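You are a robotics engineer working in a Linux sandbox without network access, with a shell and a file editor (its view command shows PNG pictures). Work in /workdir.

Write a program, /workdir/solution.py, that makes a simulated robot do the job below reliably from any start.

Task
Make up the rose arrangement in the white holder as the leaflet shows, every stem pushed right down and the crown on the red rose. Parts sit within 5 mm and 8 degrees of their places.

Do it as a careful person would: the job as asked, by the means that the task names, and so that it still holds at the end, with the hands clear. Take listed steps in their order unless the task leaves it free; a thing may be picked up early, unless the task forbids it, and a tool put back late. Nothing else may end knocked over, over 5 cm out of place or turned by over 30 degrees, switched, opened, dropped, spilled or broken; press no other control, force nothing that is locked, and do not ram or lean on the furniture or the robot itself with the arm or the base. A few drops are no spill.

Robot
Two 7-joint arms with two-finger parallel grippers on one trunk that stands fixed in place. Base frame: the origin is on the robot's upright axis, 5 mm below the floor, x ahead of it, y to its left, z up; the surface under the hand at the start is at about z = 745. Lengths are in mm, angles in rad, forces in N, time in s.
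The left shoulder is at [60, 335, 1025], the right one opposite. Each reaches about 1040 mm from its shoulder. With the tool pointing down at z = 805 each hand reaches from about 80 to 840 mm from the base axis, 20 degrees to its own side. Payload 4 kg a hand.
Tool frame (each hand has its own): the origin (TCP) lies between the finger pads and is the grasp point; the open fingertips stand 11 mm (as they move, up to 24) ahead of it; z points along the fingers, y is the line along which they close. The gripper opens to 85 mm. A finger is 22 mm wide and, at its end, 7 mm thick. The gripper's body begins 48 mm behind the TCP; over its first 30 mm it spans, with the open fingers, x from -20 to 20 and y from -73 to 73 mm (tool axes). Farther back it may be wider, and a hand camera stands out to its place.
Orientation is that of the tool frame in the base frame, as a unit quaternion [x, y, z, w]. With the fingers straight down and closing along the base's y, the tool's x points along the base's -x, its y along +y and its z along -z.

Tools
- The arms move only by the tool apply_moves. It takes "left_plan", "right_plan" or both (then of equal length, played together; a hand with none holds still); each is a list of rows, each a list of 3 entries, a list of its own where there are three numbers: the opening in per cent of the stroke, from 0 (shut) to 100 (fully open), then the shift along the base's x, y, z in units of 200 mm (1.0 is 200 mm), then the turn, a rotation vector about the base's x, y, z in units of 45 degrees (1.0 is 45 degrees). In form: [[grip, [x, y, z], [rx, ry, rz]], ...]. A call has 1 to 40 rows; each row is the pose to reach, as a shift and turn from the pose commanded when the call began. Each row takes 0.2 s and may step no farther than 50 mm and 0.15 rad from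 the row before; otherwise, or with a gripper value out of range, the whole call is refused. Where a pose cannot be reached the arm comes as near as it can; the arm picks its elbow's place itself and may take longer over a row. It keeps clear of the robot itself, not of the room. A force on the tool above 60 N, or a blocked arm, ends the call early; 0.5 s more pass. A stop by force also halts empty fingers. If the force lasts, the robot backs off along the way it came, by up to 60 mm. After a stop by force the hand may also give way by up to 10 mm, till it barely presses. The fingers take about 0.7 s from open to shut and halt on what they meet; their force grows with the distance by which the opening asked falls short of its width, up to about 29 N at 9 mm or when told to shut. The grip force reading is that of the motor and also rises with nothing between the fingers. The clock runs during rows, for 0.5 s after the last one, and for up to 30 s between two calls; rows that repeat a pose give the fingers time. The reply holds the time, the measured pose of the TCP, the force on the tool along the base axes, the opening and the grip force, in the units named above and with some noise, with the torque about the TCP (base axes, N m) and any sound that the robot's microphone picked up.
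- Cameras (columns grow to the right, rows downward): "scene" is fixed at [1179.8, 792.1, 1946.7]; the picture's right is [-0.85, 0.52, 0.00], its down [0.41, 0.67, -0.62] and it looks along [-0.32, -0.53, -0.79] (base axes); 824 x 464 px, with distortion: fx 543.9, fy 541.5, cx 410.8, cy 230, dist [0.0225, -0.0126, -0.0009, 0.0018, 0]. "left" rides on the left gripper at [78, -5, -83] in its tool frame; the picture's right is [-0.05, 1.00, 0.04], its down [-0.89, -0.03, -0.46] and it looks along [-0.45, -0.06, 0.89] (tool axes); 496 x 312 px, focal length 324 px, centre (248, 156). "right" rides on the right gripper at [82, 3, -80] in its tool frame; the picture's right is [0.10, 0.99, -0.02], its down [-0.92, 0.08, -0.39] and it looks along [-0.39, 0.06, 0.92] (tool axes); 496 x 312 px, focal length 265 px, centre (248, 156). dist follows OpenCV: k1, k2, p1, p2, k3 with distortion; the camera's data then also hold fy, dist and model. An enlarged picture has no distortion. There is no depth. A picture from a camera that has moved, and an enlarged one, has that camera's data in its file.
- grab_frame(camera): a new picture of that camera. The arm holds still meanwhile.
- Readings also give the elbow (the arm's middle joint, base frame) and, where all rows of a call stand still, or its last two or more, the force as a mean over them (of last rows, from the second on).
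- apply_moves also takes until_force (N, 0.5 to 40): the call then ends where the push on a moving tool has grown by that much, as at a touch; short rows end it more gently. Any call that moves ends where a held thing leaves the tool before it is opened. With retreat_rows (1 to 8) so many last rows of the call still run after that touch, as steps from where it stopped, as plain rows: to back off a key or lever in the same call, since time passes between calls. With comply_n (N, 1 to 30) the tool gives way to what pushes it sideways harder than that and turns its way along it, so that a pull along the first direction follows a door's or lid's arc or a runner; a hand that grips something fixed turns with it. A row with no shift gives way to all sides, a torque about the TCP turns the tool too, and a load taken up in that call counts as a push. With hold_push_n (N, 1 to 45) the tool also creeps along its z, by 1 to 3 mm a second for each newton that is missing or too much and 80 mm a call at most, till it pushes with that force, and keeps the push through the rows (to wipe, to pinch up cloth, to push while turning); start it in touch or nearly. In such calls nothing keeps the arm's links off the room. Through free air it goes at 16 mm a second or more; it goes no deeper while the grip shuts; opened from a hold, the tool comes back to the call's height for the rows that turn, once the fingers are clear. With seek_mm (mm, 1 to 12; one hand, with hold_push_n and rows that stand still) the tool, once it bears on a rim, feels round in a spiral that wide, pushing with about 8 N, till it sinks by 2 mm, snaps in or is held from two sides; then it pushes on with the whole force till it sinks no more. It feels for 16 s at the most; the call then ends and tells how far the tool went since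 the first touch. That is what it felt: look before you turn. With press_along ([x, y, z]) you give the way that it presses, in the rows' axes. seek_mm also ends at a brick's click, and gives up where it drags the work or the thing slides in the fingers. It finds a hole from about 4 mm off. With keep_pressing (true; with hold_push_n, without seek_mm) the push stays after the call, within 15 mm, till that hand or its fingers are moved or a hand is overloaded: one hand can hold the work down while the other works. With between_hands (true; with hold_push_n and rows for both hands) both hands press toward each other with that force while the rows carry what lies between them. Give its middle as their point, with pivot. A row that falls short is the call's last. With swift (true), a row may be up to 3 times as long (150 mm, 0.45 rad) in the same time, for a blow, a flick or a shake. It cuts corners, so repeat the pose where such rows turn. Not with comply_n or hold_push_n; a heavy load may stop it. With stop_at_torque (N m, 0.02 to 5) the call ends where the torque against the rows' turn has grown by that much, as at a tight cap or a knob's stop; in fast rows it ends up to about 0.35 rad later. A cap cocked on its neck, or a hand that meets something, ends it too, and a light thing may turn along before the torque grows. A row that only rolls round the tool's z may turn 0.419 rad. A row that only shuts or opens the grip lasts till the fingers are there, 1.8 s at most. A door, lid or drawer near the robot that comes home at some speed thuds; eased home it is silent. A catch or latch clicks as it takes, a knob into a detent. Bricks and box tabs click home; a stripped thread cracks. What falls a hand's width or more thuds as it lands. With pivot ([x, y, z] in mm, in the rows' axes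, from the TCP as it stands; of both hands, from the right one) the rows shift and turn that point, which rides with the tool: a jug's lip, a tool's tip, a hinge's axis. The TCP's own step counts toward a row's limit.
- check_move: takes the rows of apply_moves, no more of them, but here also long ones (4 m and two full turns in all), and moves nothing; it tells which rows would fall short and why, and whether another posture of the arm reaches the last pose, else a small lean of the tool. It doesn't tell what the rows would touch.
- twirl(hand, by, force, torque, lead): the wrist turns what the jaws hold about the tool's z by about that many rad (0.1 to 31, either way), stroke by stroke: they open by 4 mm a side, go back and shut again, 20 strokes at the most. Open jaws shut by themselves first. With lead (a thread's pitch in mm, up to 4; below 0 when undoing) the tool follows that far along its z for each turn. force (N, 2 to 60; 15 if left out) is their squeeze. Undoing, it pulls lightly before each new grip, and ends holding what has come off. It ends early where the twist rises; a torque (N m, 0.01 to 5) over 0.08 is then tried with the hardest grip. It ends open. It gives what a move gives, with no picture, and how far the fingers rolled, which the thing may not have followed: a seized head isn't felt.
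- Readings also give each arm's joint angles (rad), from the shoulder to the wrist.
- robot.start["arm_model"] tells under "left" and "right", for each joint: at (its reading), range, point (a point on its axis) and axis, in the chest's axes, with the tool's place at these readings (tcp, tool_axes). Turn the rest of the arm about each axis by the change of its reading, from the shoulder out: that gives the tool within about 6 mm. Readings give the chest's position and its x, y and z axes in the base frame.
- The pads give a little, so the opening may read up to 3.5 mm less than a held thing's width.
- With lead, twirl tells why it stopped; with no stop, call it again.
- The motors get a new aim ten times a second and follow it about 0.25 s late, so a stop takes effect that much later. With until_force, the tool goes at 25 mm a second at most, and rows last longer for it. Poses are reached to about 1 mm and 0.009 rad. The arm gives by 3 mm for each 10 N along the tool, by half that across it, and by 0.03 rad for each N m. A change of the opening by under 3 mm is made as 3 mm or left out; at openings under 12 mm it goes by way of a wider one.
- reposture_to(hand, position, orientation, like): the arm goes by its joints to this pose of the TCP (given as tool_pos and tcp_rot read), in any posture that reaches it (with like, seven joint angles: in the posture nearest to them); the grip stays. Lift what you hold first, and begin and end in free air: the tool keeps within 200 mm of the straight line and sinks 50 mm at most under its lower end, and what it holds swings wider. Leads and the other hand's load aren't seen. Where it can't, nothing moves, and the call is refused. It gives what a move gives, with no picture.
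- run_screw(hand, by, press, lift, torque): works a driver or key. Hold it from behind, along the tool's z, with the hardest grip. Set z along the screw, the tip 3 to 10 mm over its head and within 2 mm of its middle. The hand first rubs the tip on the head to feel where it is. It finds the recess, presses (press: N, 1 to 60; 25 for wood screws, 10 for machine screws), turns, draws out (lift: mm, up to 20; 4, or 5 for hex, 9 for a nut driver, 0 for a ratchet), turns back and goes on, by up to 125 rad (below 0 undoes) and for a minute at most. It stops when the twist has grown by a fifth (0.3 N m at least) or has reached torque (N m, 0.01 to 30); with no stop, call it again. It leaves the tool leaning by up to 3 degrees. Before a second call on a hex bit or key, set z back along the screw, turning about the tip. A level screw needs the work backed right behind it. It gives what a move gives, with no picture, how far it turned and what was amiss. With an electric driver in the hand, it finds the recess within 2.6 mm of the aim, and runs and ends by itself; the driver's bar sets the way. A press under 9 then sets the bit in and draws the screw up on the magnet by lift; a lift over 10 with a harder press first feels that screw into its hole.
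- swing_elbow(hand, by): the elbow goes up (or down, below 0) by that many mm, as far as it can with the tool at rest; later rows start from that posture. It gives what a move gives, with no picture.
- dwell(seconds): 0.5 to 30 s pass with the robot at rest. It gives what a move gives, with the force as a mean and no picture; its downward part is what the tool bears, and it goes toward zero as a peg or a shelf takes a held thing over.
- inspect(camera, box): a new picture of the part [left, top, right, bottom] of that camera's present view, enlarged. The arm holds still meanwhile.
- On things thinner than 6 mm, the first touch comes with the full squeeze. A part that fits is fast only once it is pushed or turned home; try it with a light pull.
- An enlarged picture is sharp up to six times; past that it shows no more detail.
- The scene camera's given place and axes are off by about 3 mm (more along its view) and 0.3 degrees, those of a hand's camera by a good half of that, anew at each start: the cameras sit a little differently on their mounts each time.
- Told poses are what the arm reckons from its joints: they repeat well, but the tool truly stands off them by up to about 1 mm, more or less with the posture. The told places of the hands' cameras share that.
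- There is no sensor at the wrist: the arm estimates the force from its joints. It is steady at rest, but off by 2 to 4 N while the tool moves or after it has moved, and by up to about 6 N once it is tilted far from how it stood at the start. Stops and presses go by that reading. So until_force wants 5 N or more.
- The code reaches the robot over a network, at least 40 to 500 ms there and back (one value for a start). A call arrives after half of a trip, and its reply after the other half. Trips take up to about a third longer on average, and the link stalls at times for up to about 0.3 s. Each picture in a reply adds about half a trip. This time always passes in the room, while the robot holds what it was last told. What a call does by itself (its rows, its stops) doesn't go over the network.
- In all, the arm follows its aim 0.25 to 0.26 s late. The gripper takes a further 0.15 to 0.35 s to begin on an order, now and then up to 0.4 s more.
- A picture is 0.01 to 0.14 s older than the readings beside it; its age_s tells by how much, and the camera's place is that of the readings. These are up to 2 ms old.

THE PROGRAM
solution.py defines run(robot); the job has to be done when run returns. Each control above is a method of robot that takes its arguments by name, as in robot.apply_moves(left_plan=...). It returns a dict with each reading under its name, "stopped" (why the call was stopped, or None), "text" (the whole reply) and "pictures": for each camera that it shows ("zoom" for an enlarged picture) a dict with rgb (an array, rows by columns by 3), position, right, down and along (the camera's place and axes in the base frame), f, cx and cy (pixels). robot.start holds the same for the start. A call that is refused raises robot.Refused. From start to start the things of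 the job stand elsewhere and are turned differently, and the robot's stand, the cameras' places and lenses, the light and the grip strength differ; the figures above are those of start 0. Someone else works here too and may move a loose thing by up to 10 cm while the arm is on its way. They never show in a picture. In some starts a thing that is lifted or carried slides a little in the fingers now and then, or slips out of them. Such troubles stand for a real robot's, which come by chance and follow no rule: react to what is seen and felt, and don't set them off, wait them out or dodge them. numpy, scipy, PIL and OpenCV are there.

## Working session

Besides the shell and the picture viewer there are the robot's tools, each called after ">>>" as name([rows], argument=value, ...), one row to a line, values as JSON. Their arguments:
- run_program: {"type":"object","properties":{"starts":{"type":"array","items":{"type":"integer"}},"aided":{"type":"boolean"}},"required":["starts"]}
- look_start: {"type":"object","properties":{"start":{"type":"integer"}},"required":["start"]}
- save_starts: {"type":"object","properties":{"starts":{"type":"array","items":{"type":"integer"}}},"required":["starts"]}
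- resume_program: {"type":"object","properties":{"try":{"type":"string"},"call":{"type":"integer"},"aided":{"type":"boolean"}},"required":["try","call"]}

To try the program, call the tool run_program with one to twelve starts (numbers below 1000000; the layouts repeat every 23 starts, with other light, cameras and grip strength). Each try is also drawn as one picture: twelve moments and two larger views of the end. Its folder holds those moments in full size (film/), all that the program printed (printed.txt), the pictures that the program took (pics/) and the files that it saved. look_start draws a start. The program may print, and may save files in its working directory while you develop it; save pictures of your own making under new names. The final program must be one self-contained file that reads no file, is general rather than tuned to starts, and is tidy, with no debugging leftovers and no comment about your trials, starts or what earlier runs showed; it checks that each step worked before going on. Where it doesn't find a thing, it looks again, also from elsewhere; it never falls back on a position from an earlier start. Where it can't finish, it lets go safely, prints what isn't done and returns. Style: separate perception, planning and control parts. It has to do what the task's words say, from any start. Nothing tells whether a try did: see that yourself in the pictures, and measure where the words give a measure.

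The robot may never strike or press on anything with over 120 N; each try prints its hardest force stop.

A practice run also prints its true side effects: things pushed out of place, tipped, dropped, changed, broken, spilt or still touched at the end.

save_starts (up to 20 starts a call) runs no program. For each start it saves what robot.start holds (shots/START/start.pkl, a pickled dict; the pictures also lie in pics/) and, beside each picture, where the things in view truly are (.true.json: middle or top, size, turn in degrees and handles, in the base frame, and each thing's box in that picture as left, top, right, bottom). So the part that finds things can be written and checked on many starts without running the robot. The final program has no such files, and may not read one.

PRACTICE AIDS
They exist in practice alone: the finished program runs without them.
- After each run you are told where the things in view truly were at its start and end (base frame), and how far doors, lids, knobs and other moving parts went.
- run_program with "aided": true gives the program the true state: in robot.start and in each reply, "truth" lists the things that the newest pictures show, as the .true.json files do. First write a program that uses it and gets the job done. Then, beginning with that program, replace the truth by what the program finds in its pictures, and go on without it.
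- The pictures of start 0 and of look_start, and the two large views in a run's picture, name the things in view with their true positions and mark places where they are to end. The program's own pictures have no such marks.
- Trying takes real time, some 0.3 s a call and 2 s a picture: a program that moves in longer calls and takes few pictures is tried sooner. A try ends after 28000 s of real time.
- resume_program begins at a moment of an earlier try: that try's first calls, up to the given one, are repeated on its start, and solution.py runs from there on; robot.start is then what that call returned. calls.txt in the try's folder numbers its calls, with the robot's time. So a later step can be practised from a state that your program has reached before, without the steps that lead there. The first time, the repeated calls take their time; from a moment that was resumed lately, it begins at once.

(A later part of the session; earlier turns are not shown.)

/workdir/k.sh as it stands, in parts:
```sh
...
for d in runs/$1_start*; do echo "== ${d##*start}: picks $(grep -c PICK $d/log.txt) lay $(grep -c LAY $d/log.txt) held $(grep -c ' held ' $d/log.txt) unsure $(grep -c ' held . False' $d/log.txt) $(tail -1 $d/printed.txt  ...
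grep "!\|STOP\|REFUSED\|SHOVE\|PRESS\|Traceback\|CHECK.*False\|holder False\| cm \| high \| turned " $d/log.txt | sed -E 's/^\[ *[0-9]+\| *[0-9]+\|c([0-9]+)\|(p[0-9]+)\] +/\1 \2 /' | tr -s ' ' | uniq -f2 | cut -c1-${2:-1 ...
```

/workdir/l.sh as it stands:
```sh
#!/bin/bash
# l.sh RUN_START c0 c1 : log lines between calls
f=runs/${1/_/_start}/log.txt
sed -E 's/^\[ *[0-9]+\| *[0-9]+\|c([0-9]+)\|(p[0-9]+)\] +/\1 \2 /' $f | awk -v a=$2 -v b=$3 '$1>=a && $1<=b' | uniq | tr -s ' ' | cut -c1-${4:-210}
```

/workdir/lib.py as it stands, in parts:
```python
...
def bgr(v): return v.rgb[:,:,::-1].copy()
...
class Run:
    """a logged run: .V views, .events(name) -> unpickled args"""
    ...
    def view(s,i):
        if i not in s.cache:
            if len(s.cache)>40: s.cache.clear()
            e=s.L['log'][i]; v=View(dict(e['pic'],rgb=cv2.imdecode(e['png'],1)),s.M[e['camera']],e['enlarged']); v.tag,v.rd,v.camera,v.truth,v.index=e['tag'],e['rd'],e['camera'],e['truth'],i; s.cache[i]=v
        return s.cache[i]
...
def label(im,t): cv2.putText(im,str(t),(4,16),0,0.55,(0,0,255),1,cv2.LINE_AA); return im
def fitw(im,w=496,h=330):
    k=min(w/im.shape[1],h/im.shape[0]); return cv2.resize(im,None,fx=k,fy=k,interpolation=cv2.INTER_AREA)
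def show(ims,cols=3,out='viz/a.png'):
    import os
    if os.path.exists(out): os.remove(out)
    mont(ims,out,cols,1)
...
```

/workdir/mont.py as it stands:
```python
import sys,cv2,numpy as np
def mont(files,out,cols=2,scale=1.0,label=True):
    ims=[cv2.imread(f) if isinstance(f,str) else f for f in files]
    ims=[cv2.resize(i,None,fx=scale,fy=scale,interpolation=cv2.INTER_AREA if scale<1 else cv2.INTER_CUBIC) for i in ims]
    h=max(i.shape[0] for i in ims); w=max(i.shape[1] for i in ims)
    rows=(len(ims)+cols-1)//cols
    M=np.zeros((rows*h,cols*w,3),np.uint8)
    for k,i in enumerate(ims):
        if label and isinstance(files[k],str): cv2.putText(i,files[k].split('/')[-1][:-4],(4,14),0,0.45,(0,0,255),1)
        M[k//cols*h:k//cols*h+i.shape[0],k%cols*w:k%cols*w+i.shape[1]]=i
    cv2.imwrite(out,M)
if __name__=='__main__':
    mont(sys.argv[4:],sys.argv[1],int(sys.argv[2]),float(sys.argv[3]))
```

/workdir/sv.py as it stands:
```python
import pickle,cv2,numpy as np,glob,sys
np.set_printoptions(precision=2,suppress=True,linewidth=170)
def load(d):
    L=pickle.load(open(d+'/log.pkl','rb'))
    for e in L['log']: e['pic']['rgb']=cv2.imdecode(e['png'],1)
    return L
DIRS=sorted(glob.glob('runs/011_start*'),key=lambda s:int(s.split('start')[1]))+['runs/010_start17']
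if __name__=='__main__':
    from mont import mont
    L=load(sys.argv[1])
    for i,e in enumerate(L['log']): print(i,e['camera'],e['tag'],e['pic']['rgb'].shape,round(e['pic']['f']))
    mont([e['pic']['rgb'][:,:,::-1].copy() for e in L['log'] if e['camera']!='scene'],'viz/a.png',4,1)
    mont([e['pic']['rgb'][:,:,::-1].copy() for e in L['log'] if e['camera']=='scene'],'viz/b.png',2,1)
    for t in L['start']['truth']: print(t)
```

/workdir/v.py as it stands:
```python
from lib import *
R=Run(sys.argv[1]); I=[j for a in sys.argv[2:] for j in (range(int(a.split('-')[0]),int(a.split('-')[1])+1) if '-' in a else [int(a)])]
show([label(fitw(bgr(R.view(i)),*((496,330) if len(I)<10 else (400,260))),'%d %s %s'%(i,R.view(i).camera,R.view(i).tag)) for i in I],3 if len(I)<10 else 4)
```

>>> run_program(starts=[176,177,178,179,180,181,182,183], aided=true)

```text
start 176: the program ran to its end; ended at 2098 s after 863 calls; force stops 0; side effects: none; picture: runs/041_start176/film.png
truly, at the start (base frame, mm): flower holder middle [693.0, -167.0, 795.0], turned 134.0 degrees; pleated frill middle [911.0, 117.0, 778.0], turned 163.0 degrees; cream stem rose middle [445.0, -187.0, 795.0], turned 43.0 degrees; cream stem rose middle [352.0, -174.0, 767.0], turned 148.0 degrees; cream stem rose middle [519.0, -210.0, 795.0], turned 137.0 degrees; cream stem rose middle [465.0, -262.0, 795.0], turned 153.0 degrees; cream stem rose middle [532.0, -284.0, 795.0], turned -82.0 degrees; cream stem rose middle [481.0, -332.0, 795.0], turned -35.0 degrees; red stem rose middle [400.0, -413.0, 767.0], turned 44.0 degrees; butterfly pick middle [596.0, -309.0, 819.0], turned -137.0 degrees; butterfly pick middle [544.0, -356.0, 819.0], turned -137.0 degrees;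 butterfly pick middle [491.0, -404.0, 819.0], turned -137.0 degrees; little crown middle [549.0, 5.0, 754.0], turned -108.0 degrees; stem block middle [479.0, -278.0, 763.0], turned -137.0 degrees
truly, at the end (base frame, mm): flower holder middle [693.0, -166.0, 795.0], turned 135.0 degrees; pleated frill middle [690.0, -168.0, 851.0], turned 132.0 degrees; cream stem rose middle [707.0, -113.0, 848.0], turned 51.0 degrees; cream stem rose middle [652.0, -128.0, 848.0], turned 80.0 degrees; cream stem rose middle [680.0, -219.0, 848.0], turned 50.0 degrees; cream stem rose middle [746.0, -152.0, 848.0], turned 156.0 degrees; cream stem rose middle [732.0, -207.0, 848.0], turned -109.0 degrees; cream stem rose middle [641.0, -180.0, 848.0], turned -2.0 degrees; red stem rose middle [694.0, -169.0, 861.0], turned 69.0 degrees; butterfly pick middle [646.0, -212.0, 872.0], turned -45.0 degrees; butterfly pick middle [675.0, -102.0, 872.0], turned 15.0 degrees; butterfly pick middle [644.0, -224.0, 867.0], turned 71.0 degrees; little crown middle [549.0, 5.0, 754.0], turned -108.0 degrees
Not done: 1 x butterfly not placed; 1 x crown not placed.

start 177: the program ran to its end; ended at 1343 s after 666 calls; force stops 0; side effects: none; picture: runs/041_start177/film.png
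truly, at the start (base frame, mm): flower holder middle [585.0, 476.0, 801.0], turned -94.0 degrees; pleated frill middle [564.0, 765.0, 784.0], turned -120.0 degrees; cream stem rose middle [330.0, 291.0, 773.0], turned 45.0 degrees; cream stem rose middle [329.0, 99.0, 773.0], turned -171.0 degrees; cream stem rose middle [456.0, 343.0, 773.0], turned -82.0 degrees; cream stem rose middle [558.0, 130.0, 801.0], turned -151.0 degrees; cream stem rose middle [630.0, 138.0, 801.0], turned -66.0 degrees; cream stem rose middle [605.0, 73.0, 801.0], turned -10.0 degrees; red stem rose middle [529.0, 62.0, 814.0], turned -92.0 degrees; butterfly pick middle [703.0, 146.0, 824.0], turned -112.0 degrees; butterfly pick middle [678.0, 81.0, 824.0], turned -112.0 degrees; butterfly pick middle [652.0, 16.0, 824.0], turned -112.0 degrees; little crown middle [394.0, 498.0, 761.0], turned -35.0 degrees
truly, at the end (base frame, mm): flower holder middle [585.0, 476.0, 801.0], turned -94.0 degrees; pleated frill middle [584.0, 475.0, 856.0], turned -140.0 degrees; cream stem rose middle [628.0, 445.0, 854.0], turned 30.0 degrees; cream stem rose middle [539.0, 507.0, 854.0], turned 36.0 degrees; cream stem rose middle [581.0, 420.0, 854.0], turned 172.0 degrees; cream stem rose middle [536.0, 453.0, 854.0], turned -93.0 degrees; cream stem rose middle [634.0, 499.0, 854.0], turned 2.0 degrees; cream stem rose middle [588.0, 531.0, 854.0], turned 81.0 degrees; red stem rose middle [582.0, 476.0, 866.0], turned -127.0 degrees; butterfly pick middle [652.0, 471.0, 877.0], turned -94.0 degrees; butterfly pick middle [555.0, 535.0, 877.0], turned 26.0 degrees; butterfly pick middle [548.0, 420.0, 877.0], turned -34.0 degrees; little crown middle [581.0, 476.0, 921.0], turned 42.0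 degrees
The arrangement is complete.

start 178: the program ran to its end; ended at 1450 s after 817 calls; force stops 0; side effects: none; picture: runs/041_start178/film.png
truly, at the start (base frame, mm): flower holder middle [724.0, 221.0, 783.0], turned -136.0 degrees; pleated frill middle [862.0, 460.0, 766.0], turned -173.0 degrees; cream stem rose middle [536.0, 37.0, 774.0], turned 24.0 degrees; cream stem rose middle [491.0, -15.0, 774.0], turned 79.0 degrees; cream stem rose middle [619.0, 108.0, 754.0], turned -125.0 degrees; cream stem rose middle [581.0, -60.0, 784.0], turned -170.0 degrees; cream stem rose middle [802.0, 16.0, 770.0], turned 152.0 degrees; cream stem rose middle [606.0, -129.0, 784.0], turned -29.0 degrees; red stem rose middle [491.0, -196.0, 754.0], turned 57.0 degrees; butterfly pick middle [721.0, -91.0, 808.0], turned -131.0 degrees; butterfly pick middle [674.0, -146.0, 808.0], turned -131.0 degrees; butterfly pick middle [628.0, -200.0, 808.0], turned -131.0 degrees; little crown middle [580.0, 244.0, 742.0], turned 15.0 degrees; stem block middle [601.0, -74.0, 751.0], turned -131.0 degrees
truly, at the end (base frame, mm): flower holder middle [725.0, 220.0, 783.0], turned -137.0 degrees; pleated frill middle [725.0, 222.0, 840.0], turned 178.0 degrees; cream stem rose middle [736.0, 165.0, 837.0], turned 69.0 degrees; cream stem rose middle [778.0, 206.0, 837.0], turned 106.0 degrees; cream stem rose middle [671.0, 235.0, 837.0], turned 155.0 degrees; cream stem rose middle [713.0, 276.0, 837.0], turned -116.0 degrees; cream stem rose middle [684.0, 181.0, 837.0], turned -19.0 degrees; cream stem rose middle [765.0, 260.0, 837.0], turned 12.0 degrees; red stem rose middle [727.0, 221.0, 850.0], turned 24.0 degrees;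 butterfly pick middle [745.0, 289.0, 861.0], turned -17.0 degrees; butterfly pick middle [659.0, 203.0, 861.0], turned -77.0 degrees; butterfly pick middle [772.0, 170.0, 861.0], turned -136.0 degrees; little crown middle [728.0, 221.0, 907.0], turned 45.0 degrees
The arrangement is complete.

start 179: the program ran to its end; ended at 2235 s after 1093 calls; force stops 0; side effects: none; picture: runs/041_start179/film.png
truly, at the start (base frame, mm): flower holder middle [675.0, -97.0, 795.0], turned 156.0 degrees; pleated frill middle [877.0, 139.0, 777.0], turned 112.0 degrees; cream stem rose middle [408.0, -107.0, 766.0], turned -31.0 degrees; cream stem rose middle [325.0, -181.0, 766.0], turned 153.0 degrees; cream stem rose middle [517.0, -188.0, 795.0], turned 140.0 degrees; cream stem rose middle [466.0, -243.0, 795.0], turned -173.0 degrees; cream stem rose middle [542.0, -262.0, 795.0], turned -79.0 degrees; cream stem rose middle [403.0, -384.0, 766.0], turned -17.0 degrees; red stem rose middle [305.0, -289.0, 766.0], turned 45.0 degrees; butterfly pick middle [612.0, -272.0, 820.0], turned -134.0 degrees; butterfly pick middle [561.0, -331.0, 819.0], turned -134.0 degrees; butterfly pick middle [512.0, -382.0, 819.0], turned -134.0 degrees; little crown middle [578.0, 48.0, 753.0], turned 48.0 degrees; stem block middle [485.0, -259.0, 762.0], turned -134.0 degrees
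truly, at the end (base frame, mm): flower holder middle [675.0, -97.0, 795.0], turned 156.0 degrees; pleated frill middle [677.0, -96.0, 852.0], turned 94.0 degrees; cream stem rose middle [719.0, -62.0, 849.0], turned 45.0 degrees; cream stem rose middle [727.0, -121.0, 849.0], turned -124.0 degrees; cream stem rose middle [680.0, -154.0, 849.0], turned -49.0 degrees; cream stem rose middle [670.0, -42.0, 849.0], turned -52.0 degrees; cream stem rose middle [624.0, -73.0, 849.0], turned -68.0 degrees; cream stem rose middle [631.0, -130.0, 849.0], turned -176.0 degrees; red stem rose middle [673.0, -96.0, 862.0], turned -158.0 degrees; butterfly pick middle [647.0, -159.0, 873.0], turned 154.0 degrees; butterfly pick middle [739.0, -94.0, 870.0], turned -64.0 degrees; butterfly pick middle [635.0, -40.0, 873.0], turned -144.0 degrees; little crown middle [578.0, 48.0, 753.0], turned 48.0 degrees
Not done: 1 x butterfly not placed; 1 x crown not placed.

start 180: the program ran to its end; ended at 1733 s after 795 calls; force stops 0; side effects: none; picture: runs/041_start180/film.png
truly, at the start (base frame, mm): flower holder middle [656.0, 94.0, 790.0], turned -108.0 degrees; pleated frill middle [647.0, 434.0, 773.0], turned -65.0 degrees; cream stem rose middle [432.0, 90.0, 762.0], turned 86.0 degrees; cream stem rose middle [474.0, -122.0, 781.0], turned -7.0 degrees; cream stem rose middle [601.0, -64.0, 791.0], turned 161.0 degrees; cream stem rose middle [573.0, -134.0, 791.0], turned -152.0 degrees; cream stem rose middle [647.0, -122.0, 791.0], turned -58.0 degrees; cream stem rose middle [618.0, -192.0, 791.0], turned -11.0 degrees; red stem rose middle [546.0, -198.0, 803.0], turned -112.0 degrees; butterfly pick middle [715.0, -109.0, 815.0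], turned -113.0 degrees; butterfly pick middle [687.0, -174.0, 815.0], turned -113.0 degrees; butterfly pick middle [660.0, -239.0, 815.0], turned -113.0 degrees; little crown middle [508.0, 149.0, 749.0], turned 53.0 degrees; stem block middle [596.0, -141.0, 758.0], turned -113.0 degrees
truly, at the end (base frame, mm): flower holder middle [639.0, 103.0, 790.0], turned -114.0 degrees; pleated frill middle [640.0, 105.0, 847.0], turned -122.0 degrees; cream stem rose middle [662.0, 152.0, 844.0], turned 69.0 degrees; cream stem rose middle [694.0, 110.0, 844.0], turned -42.0 degrees; cream stem rose middle [608.0, 149.0, 844.0], turned 179.0 degrees; cream stem rose middle [616.0, 53.0, 844.0], turned -103.0 degrees; cream stem rose middle [671.0, 59.0, 844.0], turned -2.0 degrees; cream stem rose middle [585.0, 99.0, 844.0], turned 8.0 degrees; red stem rose middle [637.0, 102.0, 857.0], turned -100.0 degrees; butterfly pick middle [679.0, 76.0, 877.0], turned -146.0 degrees; butterfly pick middle [594.0, 174.0, 863.0], turned -105.0 degrees; butterfly pick middle [695.0, 74.0, 868.0], turned -114.0 degrees; little crown middle [508.0, 149.0, 749.0], turned 53.0 degrees
Not done: 2 x butterfly not placed; 1 x crown not placed.

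start 181: the program ran to its end; ended at 2037 s after 925 calls; force stops 0; side effects: none; picture: runs/041_start181/film.png
truly, at the start (base frame, mm): flower holder middle [650.0, 92.0, 782.0], turned 47.0 degrees; pleated frill middle [833.0, 394.0, 765.0], turned 126.0 degrees; cream stem rose middle [481.0, 102.0, 754.0], turned 153.0 degrees; cream stem rose middle [365.0, -55.0, 754.0], turned -38.0 degrees; cream stem rose middle [559.0, -34.0, 782.0], turned 115.0 degrees; cream stem rose middle [523.0, -93.0, 783.0], turned -159.0 degrees; cream stem rose middle [599.0, -94.0, 783.0], turned -49.0 degrees; cream stem rose middle [562.0, -156.0, 783.0], turned -19.0 degrees; red stem rose middle [418.0, -204.0, 754.0], turned 35.0 degrees; butterfly pick middle [667.0, -97.0, 806.0], turned -120.0 degrees; butterfly pick middle [632.0, -157.0, 806.0], turned -120.0 degrees; butterfly pick middle [597.0, -218.0, 806.0], turned -120.0 degrees; little crown middle [756.0, 264.0, 742.0], turned -41.0 degrees; stem block middle [544.0, -106.0, 750.0], turned -120.0 degrees
truly, at the end (base frame, mm): flower holder middle [649.0, 92.0, 782.0], turned 46.0 degrees; pleated frill middle [651.0, 93.0, 838.0], turned 107.0 degrees; cream stem rose middle [633.0, 145.0, 835.0], turned 137.0 degrees; cream stem rose middle [611.0, 52.0, 835.0], turned 134.0 degrees; cream stem rose middle [595.0, 104.0, 835.0], turned 141.0 degrees; cream stem rose middle [701.0, 77.0, 835.0], turned -133.0 degrees; cream stem rose middle [663.0, 40.0, 835.0], turned -24.0 degrees; cream stem rose middle [687.0, 132.0, 835.0], turned -4.0 degrees; red stem rose middle [651.0, 93.0, 847.0], turned 91.0 degrees; butterfly pick middle [601.0, 139.0, 858.0],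 turned -133.0 degrees; butterfly pick middle [706.0, 165.0, 853.0], turned -179.0 degrees; butterfly pick middle [634.0, 28.0, 858.0], turned -14.0 degrees; little crown middle [756.0, 264.0, 742.0], turned -41.0 degrees
Not done: 1 x butterfly not placed; 1 x crown not placed.

start 182: the program ran to its end; ended at 2043 s after 740 calls; force stops 0; side effects: none; picture: runs/041_start182/film.png
truly, at the start (base frame, mm): flower holder middle [740.0, -82.0, 792.0], turned -149.0 degrees; pleated frill middle [935.0, 134.0, 775.0], turned 38.0 degrees; cream stem rose middle [615.0, -78.0, 763.0], turned -145.0 degrees; cream stem rose middle [440.0, -42.0, 779.0], turned -15.0 degrees; cream stem rose middle [635.0, -162.0, 763.0], turned 39.0 degrees; cream stem rose middle [527.0, -214.0, 793.0], turned 155.0 degrees; cream stem rose middle [590.0, -254.0, 793.0], turned -122.0 degrees; cream stem rose middle [525.0, -290.0, 793.0], turned -64.0 degrees; red stem rose middle [459.0, -248.0, 805.0], turned -144.0 degrees; butterfly pick middle [642.0, -297.0, 817.0], turned -152.0 degrees; butterfly pick middle [582.0, -323.0, 816.0], turned -152.0 degrees; butterfly pick middle [516.0, -363.0, 817.0], turned -152.0 degrees; little crown middle [581.0, 83.0, 751.0], turned 1.0 degrees; stem block middle [537.0, -237.0, 760.0], turned -152.0 degrees
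truly, at the end (base frame, mm): flower holder middle [739.0, -82.0, 792.0], turned -149.0 degrees; pleated frill middle [740.0, -84.0, 849.0], turned 15.0 degrees; cream stem rose middle [692.0, -112.0, 846.0], turned 146.0 degrees; cream stem rose middle [741.0, -139.0, 846.0], turned 140.0 degrees; cream stem rose middle [690.0, -57.0, 846.0], turned -151.0 degrees; cream stem rose middle [786.0, -54.0, 846.0], turned -49.0 degrees; cream stem rose middle [737.0, -27.0, 846.0], turned -45.0 degrees; red stem rose middle [456.0, -249.0, 805.0], turned -145.0 degrees; butterfly pick middle [640.0, -299.0, 817.0], turned -153.0 degrees; butterfly pick middle [585.0, -321.0, 817.0], turned -152.0 degrees; butterfly pick middle [515.0, -364.0, 817.0], turned -153.0 degrees; little crown middle [581.0, 83.0, 751.0], turned 1.0 degrees
Not done: 1 x cream rose not placed; 1 x red rose not placed; 3 x butterfly not placed; 1 x crown not placed.

start 183: the program ran to its end; ended at 1545 s after 776 calls; force stops 0; side effects: none; picture: runs/041_start183/film.png
truly, at the start (base frame, mm): flower holder middle [553.0, 168.0, 797.0], turned 160.0 degrees; pleated frill middle [590.0, 454.0, 781.0], turned 128.0 degrees; cream stem rose middle [414.0, 93.0, 769.0], turned 150.0 degrees; cream stem rose middle [430.0, -157.0, 770.0], turned 102.0 degrees; cream stem rose middle [609.0, 18.0, 797.0], turned 171.0 degrees; cream stem rose middle [620.0, -54.0, 797.0], turned -120.0 degrees; cream stem rose middle [678.0, -9.0, 797.0], turned -31.0 degrees; cream stem rose middle [686.0, -77.0, 797.0], turned 20.0 degrees; red stem rose middle [642.0, -216.0, 769.0], turned 172.0 degrees; butterfly pick middle [725.0, 34.0, 820.0], turned -82.0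 degrees; butterfly pick middle [733.0, -33.0, 820.0], turned -82.0 degrees; butterfly pick middle [742.0, -98.0, 820.0], turned -82.0 degrees; little crown middle [394.0, 182.0, 758.0], turned 148.0 degrees; stem block middle [642.0, -49.0, 767.0], turned -82.0 degrees
truly, at the end (base frame, mm): flower holder middle [553.0, 168.0, 797.0], turned 160.0 degrees; pleated frill middle [553.0, 167.0, 850.0], turned 100.0 degrees; cream stem rose middle [514.0, 136.0, 848.0], turned -15.0 degrees; cream stem rose middle [504.0, 187.0, 848.0], turned 156.0 degrees; cream stem rose middle [594.0, 203.0, 848.0], turned 179.0 degrees; cream stem rose middle [604.0, 151.0, 848.0], turned -39.0 degrees; cream stem rose middle [562.0, 115.0, 848.0], turned -18.0 degrees; cream stem rose middle [544.0, 219.0, 848.0], turned 24.0 degrees; red stem rose middle [554.0, 166.0, 860.0], turned -131.0 degrees; butterfly pick middle [594.0, 189.0, 873.0], turned -78.0 degrees; butterfly pick middle [617.0, 178.0, 870.0], turned -80.0 degrees; butterfly pick middle [513.0, 217.0, 870.0], turned 37.0 degrees; little crown middle [394.0, 182.0, 758.0], turned 148.0 degrees
Not done: 1 x butterfly not placed; 1 x crown not placed.
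```

```bash
cd /workdir && for s in 176 177 178 179 180 181 182 183; do echo "== $s"; grep "INJECT\|gold\|DIP\|SPIN\|CHECK butt.*False\|Setback" runs/041_start$s/log.txt | sed -E 's/^\[ *[0-9]+\| *[0-9]+\|c([0-9]+)\|(p[0-9]+)\] +/\2 /' | awk '{ if ($2=="gold") printf " %s", $3; else if ($2=="DIP") printf " DIP %s", $3; else if ($2=="SPIN") printf " S%s", $3; else printf "\n%s", substr($0,1,60) }' | head -16; echo; done
```

```text
== 176

p28 Setback: the frill has slipped out of the left hand.
p75 INJECT spin 14.5 S-14
p96 INJECT spin 9.8 S-10
p116 INJECT swing 3.6 1.00 0.00 1.00 0.00 DIP True
p122 CHECK butterfly 8 False ERR [25.5  3.8  4.2] tilt 0.0/6
p124 CHECK butterfly 8 False ERR [25.4  2.7  4.2] tilt 0.0/6
p126 CHECK butterfly 8 False ERR [25.4  3.2  4.2] tilt 0.0/6
p126 Setback: the butterfly isn't seen in its place.
p140 CHECK butterfly 7 False ERR [ 56.2 115.9   4.2] tilt 0.
p142 CHECK butterfly 8 False ERR [25.6  3.3  4.2] tilt 0.0/6
p144 CHECK butterfly 9 False ERR [138.9  33.5   4.2] tilt 0.
p149 INJECT none 0.56 0.14 1.00 0.14 DIP True
p160 INJECT swing 4.5 1.00 0.86 0.29 0.86 DIP False
p173 INJECT spin -21.9
p173 Setback: no butterfly is to be seen. S22

== 177

p68 INJECT spin -20.1 S20
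p82 Setback: no cream rose is to be seen.
p98 INJECT spin -18.4 S20
p110 INJECT swing 3.4 1.00 0.75 1.00 0.76 DIP True
p116 Setback: there is no clear way for the left arm.
p130 INJECT none 1.00 1.00 1.00 1.00 DIP True
p136 INJECT spin -19.2 S18
p172 INJECT spin 17.9 S-18
== 178

p65 INJECT spin -20.1 S20
p110 INJECT spin -18.4 S18
p129 INJECT swing 3.4 1.00 0.71 0.43 0.86 DIP False
p158 INJECT none 0.75 0.29 0.89 0.29 DIP True
p164 INJECT spin -19.2 S20
p190 INJECT spin 17.9 S-18
== 179

p59 INJECT spin -21.8 S22
p88 INJECT spin -11.0 S10
p101 INJECT swing -2.6 0.58 0.59 1.00 0.68 DIP True
p112 INJECT none 0.51 1.00 1.00 1.00 DIP True
p118 INJECT spin 16.7 S-16
p155 INJECT swing -3.8 0.14 0.00 0.57 0.00 DIP True
p161 CHECK butterfly 9 False ERR [6.6 7.3 2.4] tilt 0.0/73 y
p164 Setback: the grasp on the butterfly failed.
p175 CHECK butterfly 9 False ERR [6.7 6.8 2.4] tilt 0.0/73 y
p177 CHECK butterfly 9 False ERR [6.4 7.1 2.4] tilt 0.0/73 y
p179 CHECK butterfly 9 False ERR [6.5 6.5 2.4] tilt 0.0/73 y
p179 Setback: the butterfly isn't seen in its place.
p201 Setback: the butterfly isn't seen where it was.
p214 Setback: no butterfly is to be seen.
p224 Setback: no butterfly is to be seen.

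== 180

p58 INJECT spin 21.8 S-22
p87 INJECT spin -15.1 S14
p99 INJECT swing -4.2 0.43 0.00 0.57 0.20 DIP True
p105 CHECK butterfly 9 False ERR [ 12.3   7.  -12.4] tilt 0.
p107 CHECK butterfly 9 False ERR [ 12.7   7.8 -12.4] tilt 0.
p109 CHECK butterfly 9 False ERR [ 12.9   7.9 -12.4] tilt 0.
p109 Setback: the butterfly isn't seen in its place.
p123 CHECK butterfly 7 False ERR [-65.1  95.9 -12.4] tilt 0.
p125 CHECK butterfly 8 False ERR [-103.5  -15.7  -12.4] tilt
p127 CHECK butterfly 9 False ERR [ 12.2   7.8 -12.4] tilt 0.
p132 INJECT none 1.00 1.00 1.00 1.00 DIP True
p143 INJECT swing -4.9 0.43 0.43 0.51 0.43 DIP True
p149 CHECK butterfly 7 False ERR [39.4  3.2  5.6] tilt 0.0/5
p151 CHECK butterfly 7 False ERR [39.3  3.3  5.6] tilt 0.0/5
p153 CHECK butterfly 7 False ERR [39.2  2.5  5.6] tilt 0.0/5

== 181

p22 Setback: the frill isn't seen where it was.
p69 INJECT spin 12.2 S-12
p99 INJECT spin -13.9 S14
p111 INJECT swing 2.7 1.00 0.84 1.00 0.90 DIP True
p118 Setback: the butterfly has slipped out of the right han
p129 Setback: the butterfly isn't seen where it was.
p140 Setback: the butterfly isn't seen where it was.
p155 INJECT none 1.00 1.00 1.00 1.00 DIP True
p161 INJECT spin -13.6
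p169 Setback: there is no clear way for the right arm. S14
p202 INJECT swing -4.4 0.30 0.71 0.73 1.00 DIP True
p208 CHECK butterfly 9 False ERR [  7.2 -53.8   5.6] tilt 0.
p210 CHECK butterfly 9 False ERR [  7.1 -54.    5.6] tilt 0.
p212 CHECK butterfly 9 False ERR [  6.8 -53.5   5.6] tilt 0.
p212 Setback: the butterfly isn't seen in its place.

== 182

p57 INJECT spin 21.8 S-22
p102 Setback: the cream rose isn't seen where it was.
p112 Setback: the grasp on the cream rose failed.
p131 Setback: the cream rose isn't seen where it was.
p152 Setback: there is no way to take a cream rose.
p174 Setback: the grasp on the cream rose failed.
p183 Setback: there is no clear way for the right arm.
p192 Setback: there is no clear way for the right arm.
p202 Setback: there is no way to take a cream rose.
p211 Setback: there is no way to take a cream rose.
p225 Setback: no cream rose is to be seen.
== 183

p59 INJECT spin -19.0 S18
p89 INJECT spin 12.2 S-12
p102 INJECT swing -3.2 0.59 0.62 0.87 0.42 DIP True
p108 CHECK butterfly 9 False ERR [31.3 -7.6 -4.6] tilt 0.0/8
p110 CHECK butterfly 9 False ERR [31.5 -7.3 -4.6] tilt 0.0/8
p112 CHECK butterfly 9 False ERR [31.4 -6.8 -4.6] tilt 0.0/8
p112 Setback: the butterfly isn't seen in its place.
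p126 CHECK butterfly 7 False ERR [-73.   30.1  -4.6] tilt 0.
p128 CHECK butterfly 8 False ERR [-54.1 -78.9  -4.6] tilt 0.
p130 CHECK butterfly 9 False ERR [31.3 -7.7 -4.6] tilt 0.0/8
p135 INJECT none 1.00 0.27 1.00 0.26 DIP True
p146 INJECT swing 3.2 0.84 0.18 0.84 0.17 DIP True
p157 INJECT spin -13.0
p157 Setback: no butterfly is to be seen. S12
p166 Setback: there is no way to take a butterfly.
```

```bash
cd /workdir && python3 v.py 041_start176 116-119 160-163 >/dev/null 2>&1; ls -t viz | head -2; sed -n 1,60p lib.py | cut -c1-220; grep -n "p8[0-9]\]\|p9[0-9]\]\|p10[0-9]\]\|p11[0-2]\]" runs/041_start182/log.txt | sed -E 's/^[0-9]+:\[ *[0-9]+\| *[0-9]+\|c([0-9]+)\|(p[0-9]+)\] +/\1 \2 /' | tr -s ' ' | cut -c1-330 | head -40
```

```text
a.png
c.png
import glob as _g
for _f in sorted(_g.glob('/workdir/src/*.py')): exec(compile(open(_f).read(),_f,'exec'))
from sv import load,DIRS
from mont import mont
import sys,time,pickle
def views_of(L):
    M={n:Mounting() for n in HANDS+('scene',)}
    V=[]
    for e in L['log']:
        v=View(e['pic'],M[e['camera']],abs(e['pic']['f']-L['start']['pictures'][e['camera']]['f'])>1); v.tag=e['tag']; v.rd=e['rd']; v.camera=e['camera']; V.append(v)
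    return V,M
def truth(L,n): return [t for t in L['start']['truth'] if n in t['name']]
def bgr(v): return v.rgb[:,:,::-1].copy()
def grey(m): return cv2.cvtColor((np.clip(np.nan_to_num(m),0,1)*255).astype(np.uint8),cv2.COLOR_GRAY2BGR)
def survey(d):
    L=load(d); V,M=views_of(L); ho=truth(L,'holder')[0]
    H=Holder(np.array([*ho['centre'][:2],844.])+[15,-15,0]); S=[]
    for v in V:
        if v.project(H.top)[1]<1.2 or not v.shows(H.top): continue
        s=Sighting(v,H,45,0.1 if S else np.pi/3)
        if len(s.numbers)>=6: S.append(s); H.top,H.yaw=s.top,s.yaw
    calibrate(H,S,M); return L,V,H
def dots(im,v,pts,c=(0,0,255),r=1,k=1):
    for p in v.project(np.reshape(pts,(-1,3)))[0]:
        if np.abs(p).max()<5000: cv2.circle(im,tuple(((p*k+(k-1)/2)*16).round().astype(int)),int(r*16),c,-1,cv2.LINE_AA,4)
def draw(v,things,k=1):
    im=cv2.resize(bgr(v),None,fx=k,fy=k,interpolation=cv2.INTER_CUBIC)
    for t in things:
        if t is None: continue
        for s in t.solids():
            if isinstance(s,Lathe):
                if isinstance(t.kind,Frill): dots(im,v,t.pose.place(t.kind.radius*heading(circle(40))+t.kind.middle*UP),(0,0,255),1,k)
                else: dots(im,v,outline(v,s.pose[None],s.section,24)[0],(255,0,0) if 'red' in t.kind.name else (0,0,255),1,k)
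            elif isinstance(s,Rod): dots(im,v,np.linspace(s.a,s.b,4),(255,0,255),1,k)
            else: dots(im,v,s.pose.place(np.array(np.meshgrid(*[[-1,1]]*3)).reshape(3,-1).T*s.half),(255,0,0),1.5,k)
    return im
def compare(L,things):
    T=[t for t in L['start']['truth'] if 'holder' not in t['name'] and any(w in t['name'] for w in ('rose','butterfly','crown','frill','stem block'))]; out=[]
    for t in things:
        if t is None: out.append('NONE'); continue
        if t.kind.name=='leaflet': continue
        c=t.pose.point(0,0,t.kind.half[2] if t.kind.name=='block' else t.kind.length/2); C=[x for x in T if t.kind.name.split()[0] in x['name']]
        x=min(C,key=lambda x:norm(x['centre']-c)) if C else None
        if x is None or norm(x['centre']-c)>15: out.append('EXTRA %s %s'%(t.kind.name,c.round())); continue
        T.remove(x); out.append('%s%.1f/%d'%(t.kind.name[:3],norm(x['centre']-c),np.degrees(angle_between(t.pose.z,UP))-x['tilt']))
    return ' '.join(out+['MISSING %s %s t%d'%(x['name'],x['centre'],x['tilt']) for x in T])
import io
class Run:
    """a logged run: .V views, .events(name) -> unpickled args"""
    def __init__(s,d):
        if not d.startswith('runs/'): d='runs/'+d.replace('_','_start')
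        s.d=d; s.L=pickle.load(open(d+'/log.pkl','rb')); s.cache={}; s.M=s.un(s.L['mountings'])
        if not hasattr(s.M['left'],'casts'):
            for m in s.M.values(): m.casts={False:[],True:[]}
            f0={}
            for i,e in enumerate(s.L['log']):
                e['enlarged']=abs(f0.setdefault(e['camera'],e['pic']['f'])-e['pic']['f'])>1
                if i<30: s.view(i)
    def view(s,i):
        if i not in s.cache:
321 p80 holder True [738.9 -81.5 843.7] -28.6 ([739.0, -82.0], -149.0)
321 p80 CHECK cream rose 6 True cre^(740,-138,868 t1|92/92) None flaws 0.3 1.2 1.3 ERR [-0.7 1.4 0.2] tilt 1.3/0 | seat ERR [-0.7 2.1 -0.1] tilt 0.0/0
321 p80 PICK None
321 p80 SHOVE left cre(649,-180,762 t92|81/63) cost 0.4 [ 15.5 -58. 0. ]
327 p81 again cre(649,-180,762 t93|86/86) 0.86 moved [-0.2 0.7 -0.3] ERR [ 0.2 -0.5 0.6] tilt 93.7/90
333 p81 push left 2.3 F [1.3 3.2 2.2] w 14.0
355 p88 stock True 7 lea(954,-359,1015 t0|73/49) blo(537,-235,739 t0|91/75) but^(516,-362,867 t3|84/68) red^(457,-247,840 t2|75/71) but^(579,-319,866 t3|74/70) cre(655,-194,758 t98|75/61) but^(642,-296,866 t4|76/59) cro(580,84,750 t0|63/56)
355 p88 PICK None
355 p88 SHOVE right cre(655,-194,758 t98|75/61) cost 1.5 [ 15.5 -58. 0. ]
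361 p89 again cre(654,-195,762 t91|79/79) 0.79 moved [-1.1 -0.2 4.4] ERR [0.5 0.4 0.2] tilt 91.2/90
366 p89 stop stopped in row 13 (right hand): the force on the tool changed by as much as was asked; the commanded pose now lies on the row's line, as far along as the tool got
366 p89 push left 18.8 F [-0.1 -0.3 3. ] w 14.4
386 p96 stock False 7 lea(954,-359,1015 t0|73/49) blo(537,-235,739 t0|91/75) but^(515,-363,866 t3|75/73) red^(457,-247,840 t2|74/70) but^(580,-318,866 t4|78/59) but^(642,-297,866 t4|69/58) cro(580,83,750 t0|65/55)
386 p96 stock False 7 lea(954,-359,1015 t0|73/49) blo(537,-235,739 t0|91/75) but^(515,-363,866 t3|75/73) red^(457,-247,840 t2|74/70) but^(580,-318,866 t4|78/59) but^(642,-297,866 t4|69/58) cro(580,83,750 t0|65/55)
392 p99 stock True 10 lea(954,-359,1015 t0|73/49) blo(537,-235,739 t0|91/75) but^(515,-363,866 t3|75/73) red^(457,-247,840 t2|74/70) but^(580,-318,866 t4|78/59) but^(642,-297,866 t4|69/58) cro(580,83,750 t0|65/55) cre(655,-192,755 t145|51/43)
392 p99 PICK right cre(655,-192,755 t145|51/43) cost 16.2 lean 150 w21 direct False
398 p100 again cre(655,-192,747 t144|54/53) 0.53 moved [-0.7 0.3 -8.1] ERR [ 1.1 -1.9 2.5] tilt 144.4/90
398 p100 ! NoWay the cream rose lies a little otherwise
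398 p100 PICK right cre(655,-192,747 t144|51/43) cost 17.6 lean 165 w12 direct False
402 p101 again cre(654,-192,748 t146|53/47) 0.26 moved [-1. -0.9 1.7] ERR [ 0.8 -3.1 4.7] tilt 146.6/90
403 p102 again cre(657,-195,750 t143|54/41) 0.27 moved [ 2.1 -3.1 3.4] ERR [ 2.9 -4.8 5.7] tilt 143.2/90
403 p102 ! Trouble the cream rose isn't seen where it was
403 p102 Setback: the cream rose isn't seen where it was.
406 p104 holder True [738.9 -81.5 843.7] -28.6 ([739.0, -82.0], -149.0)
422 p111 stock True 7 lea(954,-359,1015 t0|73/49) blo(537,-235,739 t0|91/75) red^(456,-247,840 t3|79/76) but^(642,-298,866 t4|72/58) cro(580,84,750 t0|61/60) but^(516,-363,866 t3|66/55) but^(580,-319,866 t3|61/58) cre(657,-198,755 t137|55/53)
422 p111 PICK right cre(657,-198,755 t137|55/53) cost 17.6 lean 135 w12 direct False
426 p112 again cre(657,-197,753 t137|56/53) 0.53 moved [ 0.2 1.8 -2. ] ERR [ 2.1 -4.4 6.9] tilt 137.6/90
430 p112 shut 0.0
432 p112 ! Trouble the grasp on the cream rose failed
432 p112 Setback: the grasp on the cream rose failed.
```

View /workdir/viz/a.png

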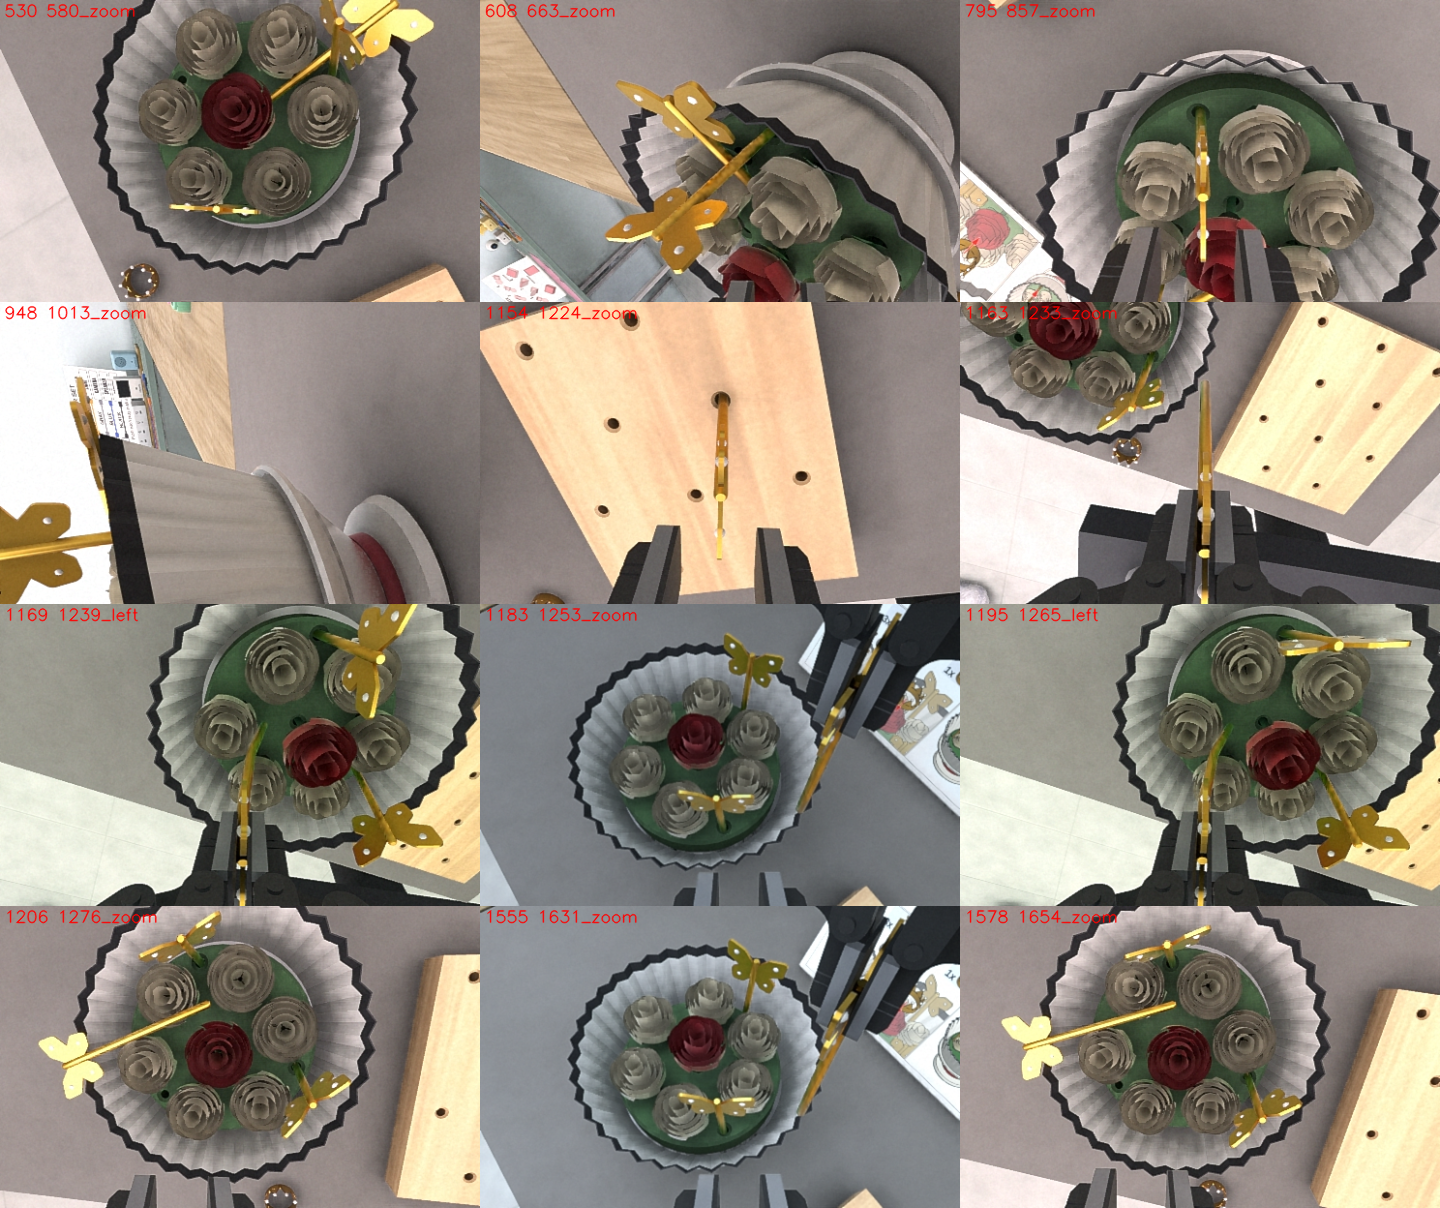

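```bash
cd /workdir && sed -n 60,100p lib.py | cut -c1-220; python3 v.py 041_176 112-115 145-148 160-163 2>&1 | tail -3; ./l.sh 041_176 0 9999 | grep -A8 "INJECT swing" | head -20
```

```text
        if i not in s.cache:
            if len(s.cache)>40: s.cache.clear()
            e=s.L['log'][i]; v=View(dict(e['pic'],rgb=cv2.imdecode(e['png'],1)),s.M[e['camera']],e['enlarged']); v.tag,v.rd,v.camera,v.truth,v.index=e['tag'],e['rd'],e['camera'],e['truth'],i; s.cache[i]=v
        return s.cache[i]
    def un(s,b):
        class U(pickle.Unpickler):
            def persistent_load(u,p): return s.view(p[1]) if p[0]=='view' else globals()[p[1]]
        return U(io.BytesIO(b)).load()
    def events(s,name,p=None):
        for n,pi,c,b in s.L['events']:
            if n==name and (p is None or pi in np.atleast_1d(p)): yield pi,s.un(b)
    def event(s,name,p): return list(s.events(name,p))[-1][1]
def label(im,t): cv2.putText(im,str(t),(4,16),0,0.55,(0,0,255),1,cv2.LINE_AA); return im
def fitw(im,w=496,h=330):
    k=min(w/im.shape[1],h/im.shape[0]); return cv2.resize(im,None,fx=k,fy=k,interpolation=cv2.INTER_AREA)
def show(ims,cols=3,out='viz/a.png'):
    import os
    if os.path.exists(out): os.remove(out)
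    mont(ims,out,cols,1)
def true_err(v,kind,pose):
    c=pose.point(0,0,kind.length/2); C=[t for t in v.truth or [] if kind.name.split()[0] in t['name']]
    if not C: return np.full(3,np.nan),np.nan
    t=min(C,key=lambda t:norm(t['centre']-c)); return c-t['centre'],np.degrees(angle_between(pose.z,UP))-t['tilt']
def judge(T):
    """offsets of true middles from the true places"""
    g=lambda n:[t for t in T if n in t['name']]
    if not g('holder'): return 'no holder'
    ho=g('holder')[0]; H=Holder(np.array([*ho['centre'][:2],ho['foot_top_z'][1]],float)); H.scale=s=ho['size'][0]/180; H.yaw=np.radians(ho['yaw']); S=Scene(H); out=[]
    for n,k in (('frill',S.frill),('cream',S.cream),('red stem',S.red),('butterfly',S.butterfly),('crown',S.crown)):
        for t in g(n):
            if norm((t['centre']-H.top)[:2])>110: continue
            P=[H.holes[p]-H.DEPTH*s*UP if k.stem else S.foot+71*s*UP if p=='frill' else H.top+(113.7-42.4-13.4)*s*UP for p in S.steps[k]]
            E=[t['centre']-p-k.length/2*UP for p in P]; j=np.argmin(norm(E))
            out.append('%s%.1f/%d'%(n[:3],norm(E[j]),t['tilt'])+('y%d'%round(np.degrees(wrap(np.radians(t['yaw'])-H.yaw-H.ANGLES[S.steps[k][j]]-np.pi/2,np.pi))) if k is S.butterfly else ''))
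    return ' '.join(out)
def crop(im,v,point,k,w=496,h=330):
    c=(v.project(point)[0]*k).astype(int).clip(0,np.array(im.shape[1::-1])); B=cv2.copyMakeBorder(im,600,600,600,600,0); return B[c[1]+600-h//2:c[1]+600+h//2,c[0]+600-w//2:c[0]+600+w//2].copy()
def zoom(v,things,point,k=3,w=496,h=330): return label(crop(draw(v,things,k),v,point,k,w,h),v.index)
def tone(v,point,t,k=3,w=496,h=330,g=1): return crop(cv2.resize(grey(v.tones[...,t]*g),None,fx=k,fy=k),v,point,k,w,h)
def arms_at(R,p):
    rd=dict(R.L['start']); rd.update(R.L['log'][p]['rd']); return {h:Arm(None,h,rd) for h in HANDS}
447 p116 INJECT swing 3.6
449 p117 gold 1.00
450 p118 gold 0.00
452 p118 push left 0.9 F [0.3 0.7 0.2] w 5.1
453 p119 gold 1.00
454 p120 gold 0.00
454 p120 DIP True
456 p120 stop stopped in row 15 (right hand): the force on the tool changed by as much as was asked; the commanded pose now lies on the row's line, as far along as the tool got
457 p120 shut 5.1
--
562 p160 INJECT swing 4.5
564 p161 gold 1.00
565 p162 gold 0.86
568 p162 push left 3.3 F [-0.1 0.2 3.8] w 5.1
569 p163 gold 0.29
570 p164 gold 0.86
570 p164 DIP False
571 p164 seat (7, 0.6)
577 p166 holder True [ 691.5 -166.1 847.5] 14.8 ([693.0, -166.0], 135.0)
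```

```bash
cd /workdir && cat > t_dip.py <<'EOF'
from lib import *
import re
def dips(run):
    R=Run(run); L=open(R.d+'/log.txt').read().split('\n'); out=[]
    for i,l in enumerate(L):
        if 'INJECT swing' in l or 'INJECT none' in l:
            p=int(re.search(r'\|p(\d+)\]',l).group(1)); c=int(re.search(r'\|c(\d+)\|',l).group(1)); out.append((p,c,l.split('INJECT ')[1]))
    return R,out
if __name__=='__main__':
    ims=[]
    for a in sys.argv[1:]:
        s,p=a.split(':'); R=Run('041_'+s); p=int(p)
        for i in (0,2,1,3): ims.append(label(fitw(bgr(R.view(p+i)),360,260),'%s p%d'%(s,p+i)))
    show(ims,4)
EOF
python3 t_dip.py 176:116 179:155 180:99 180:143 181:202
```

```text
(no output)
```

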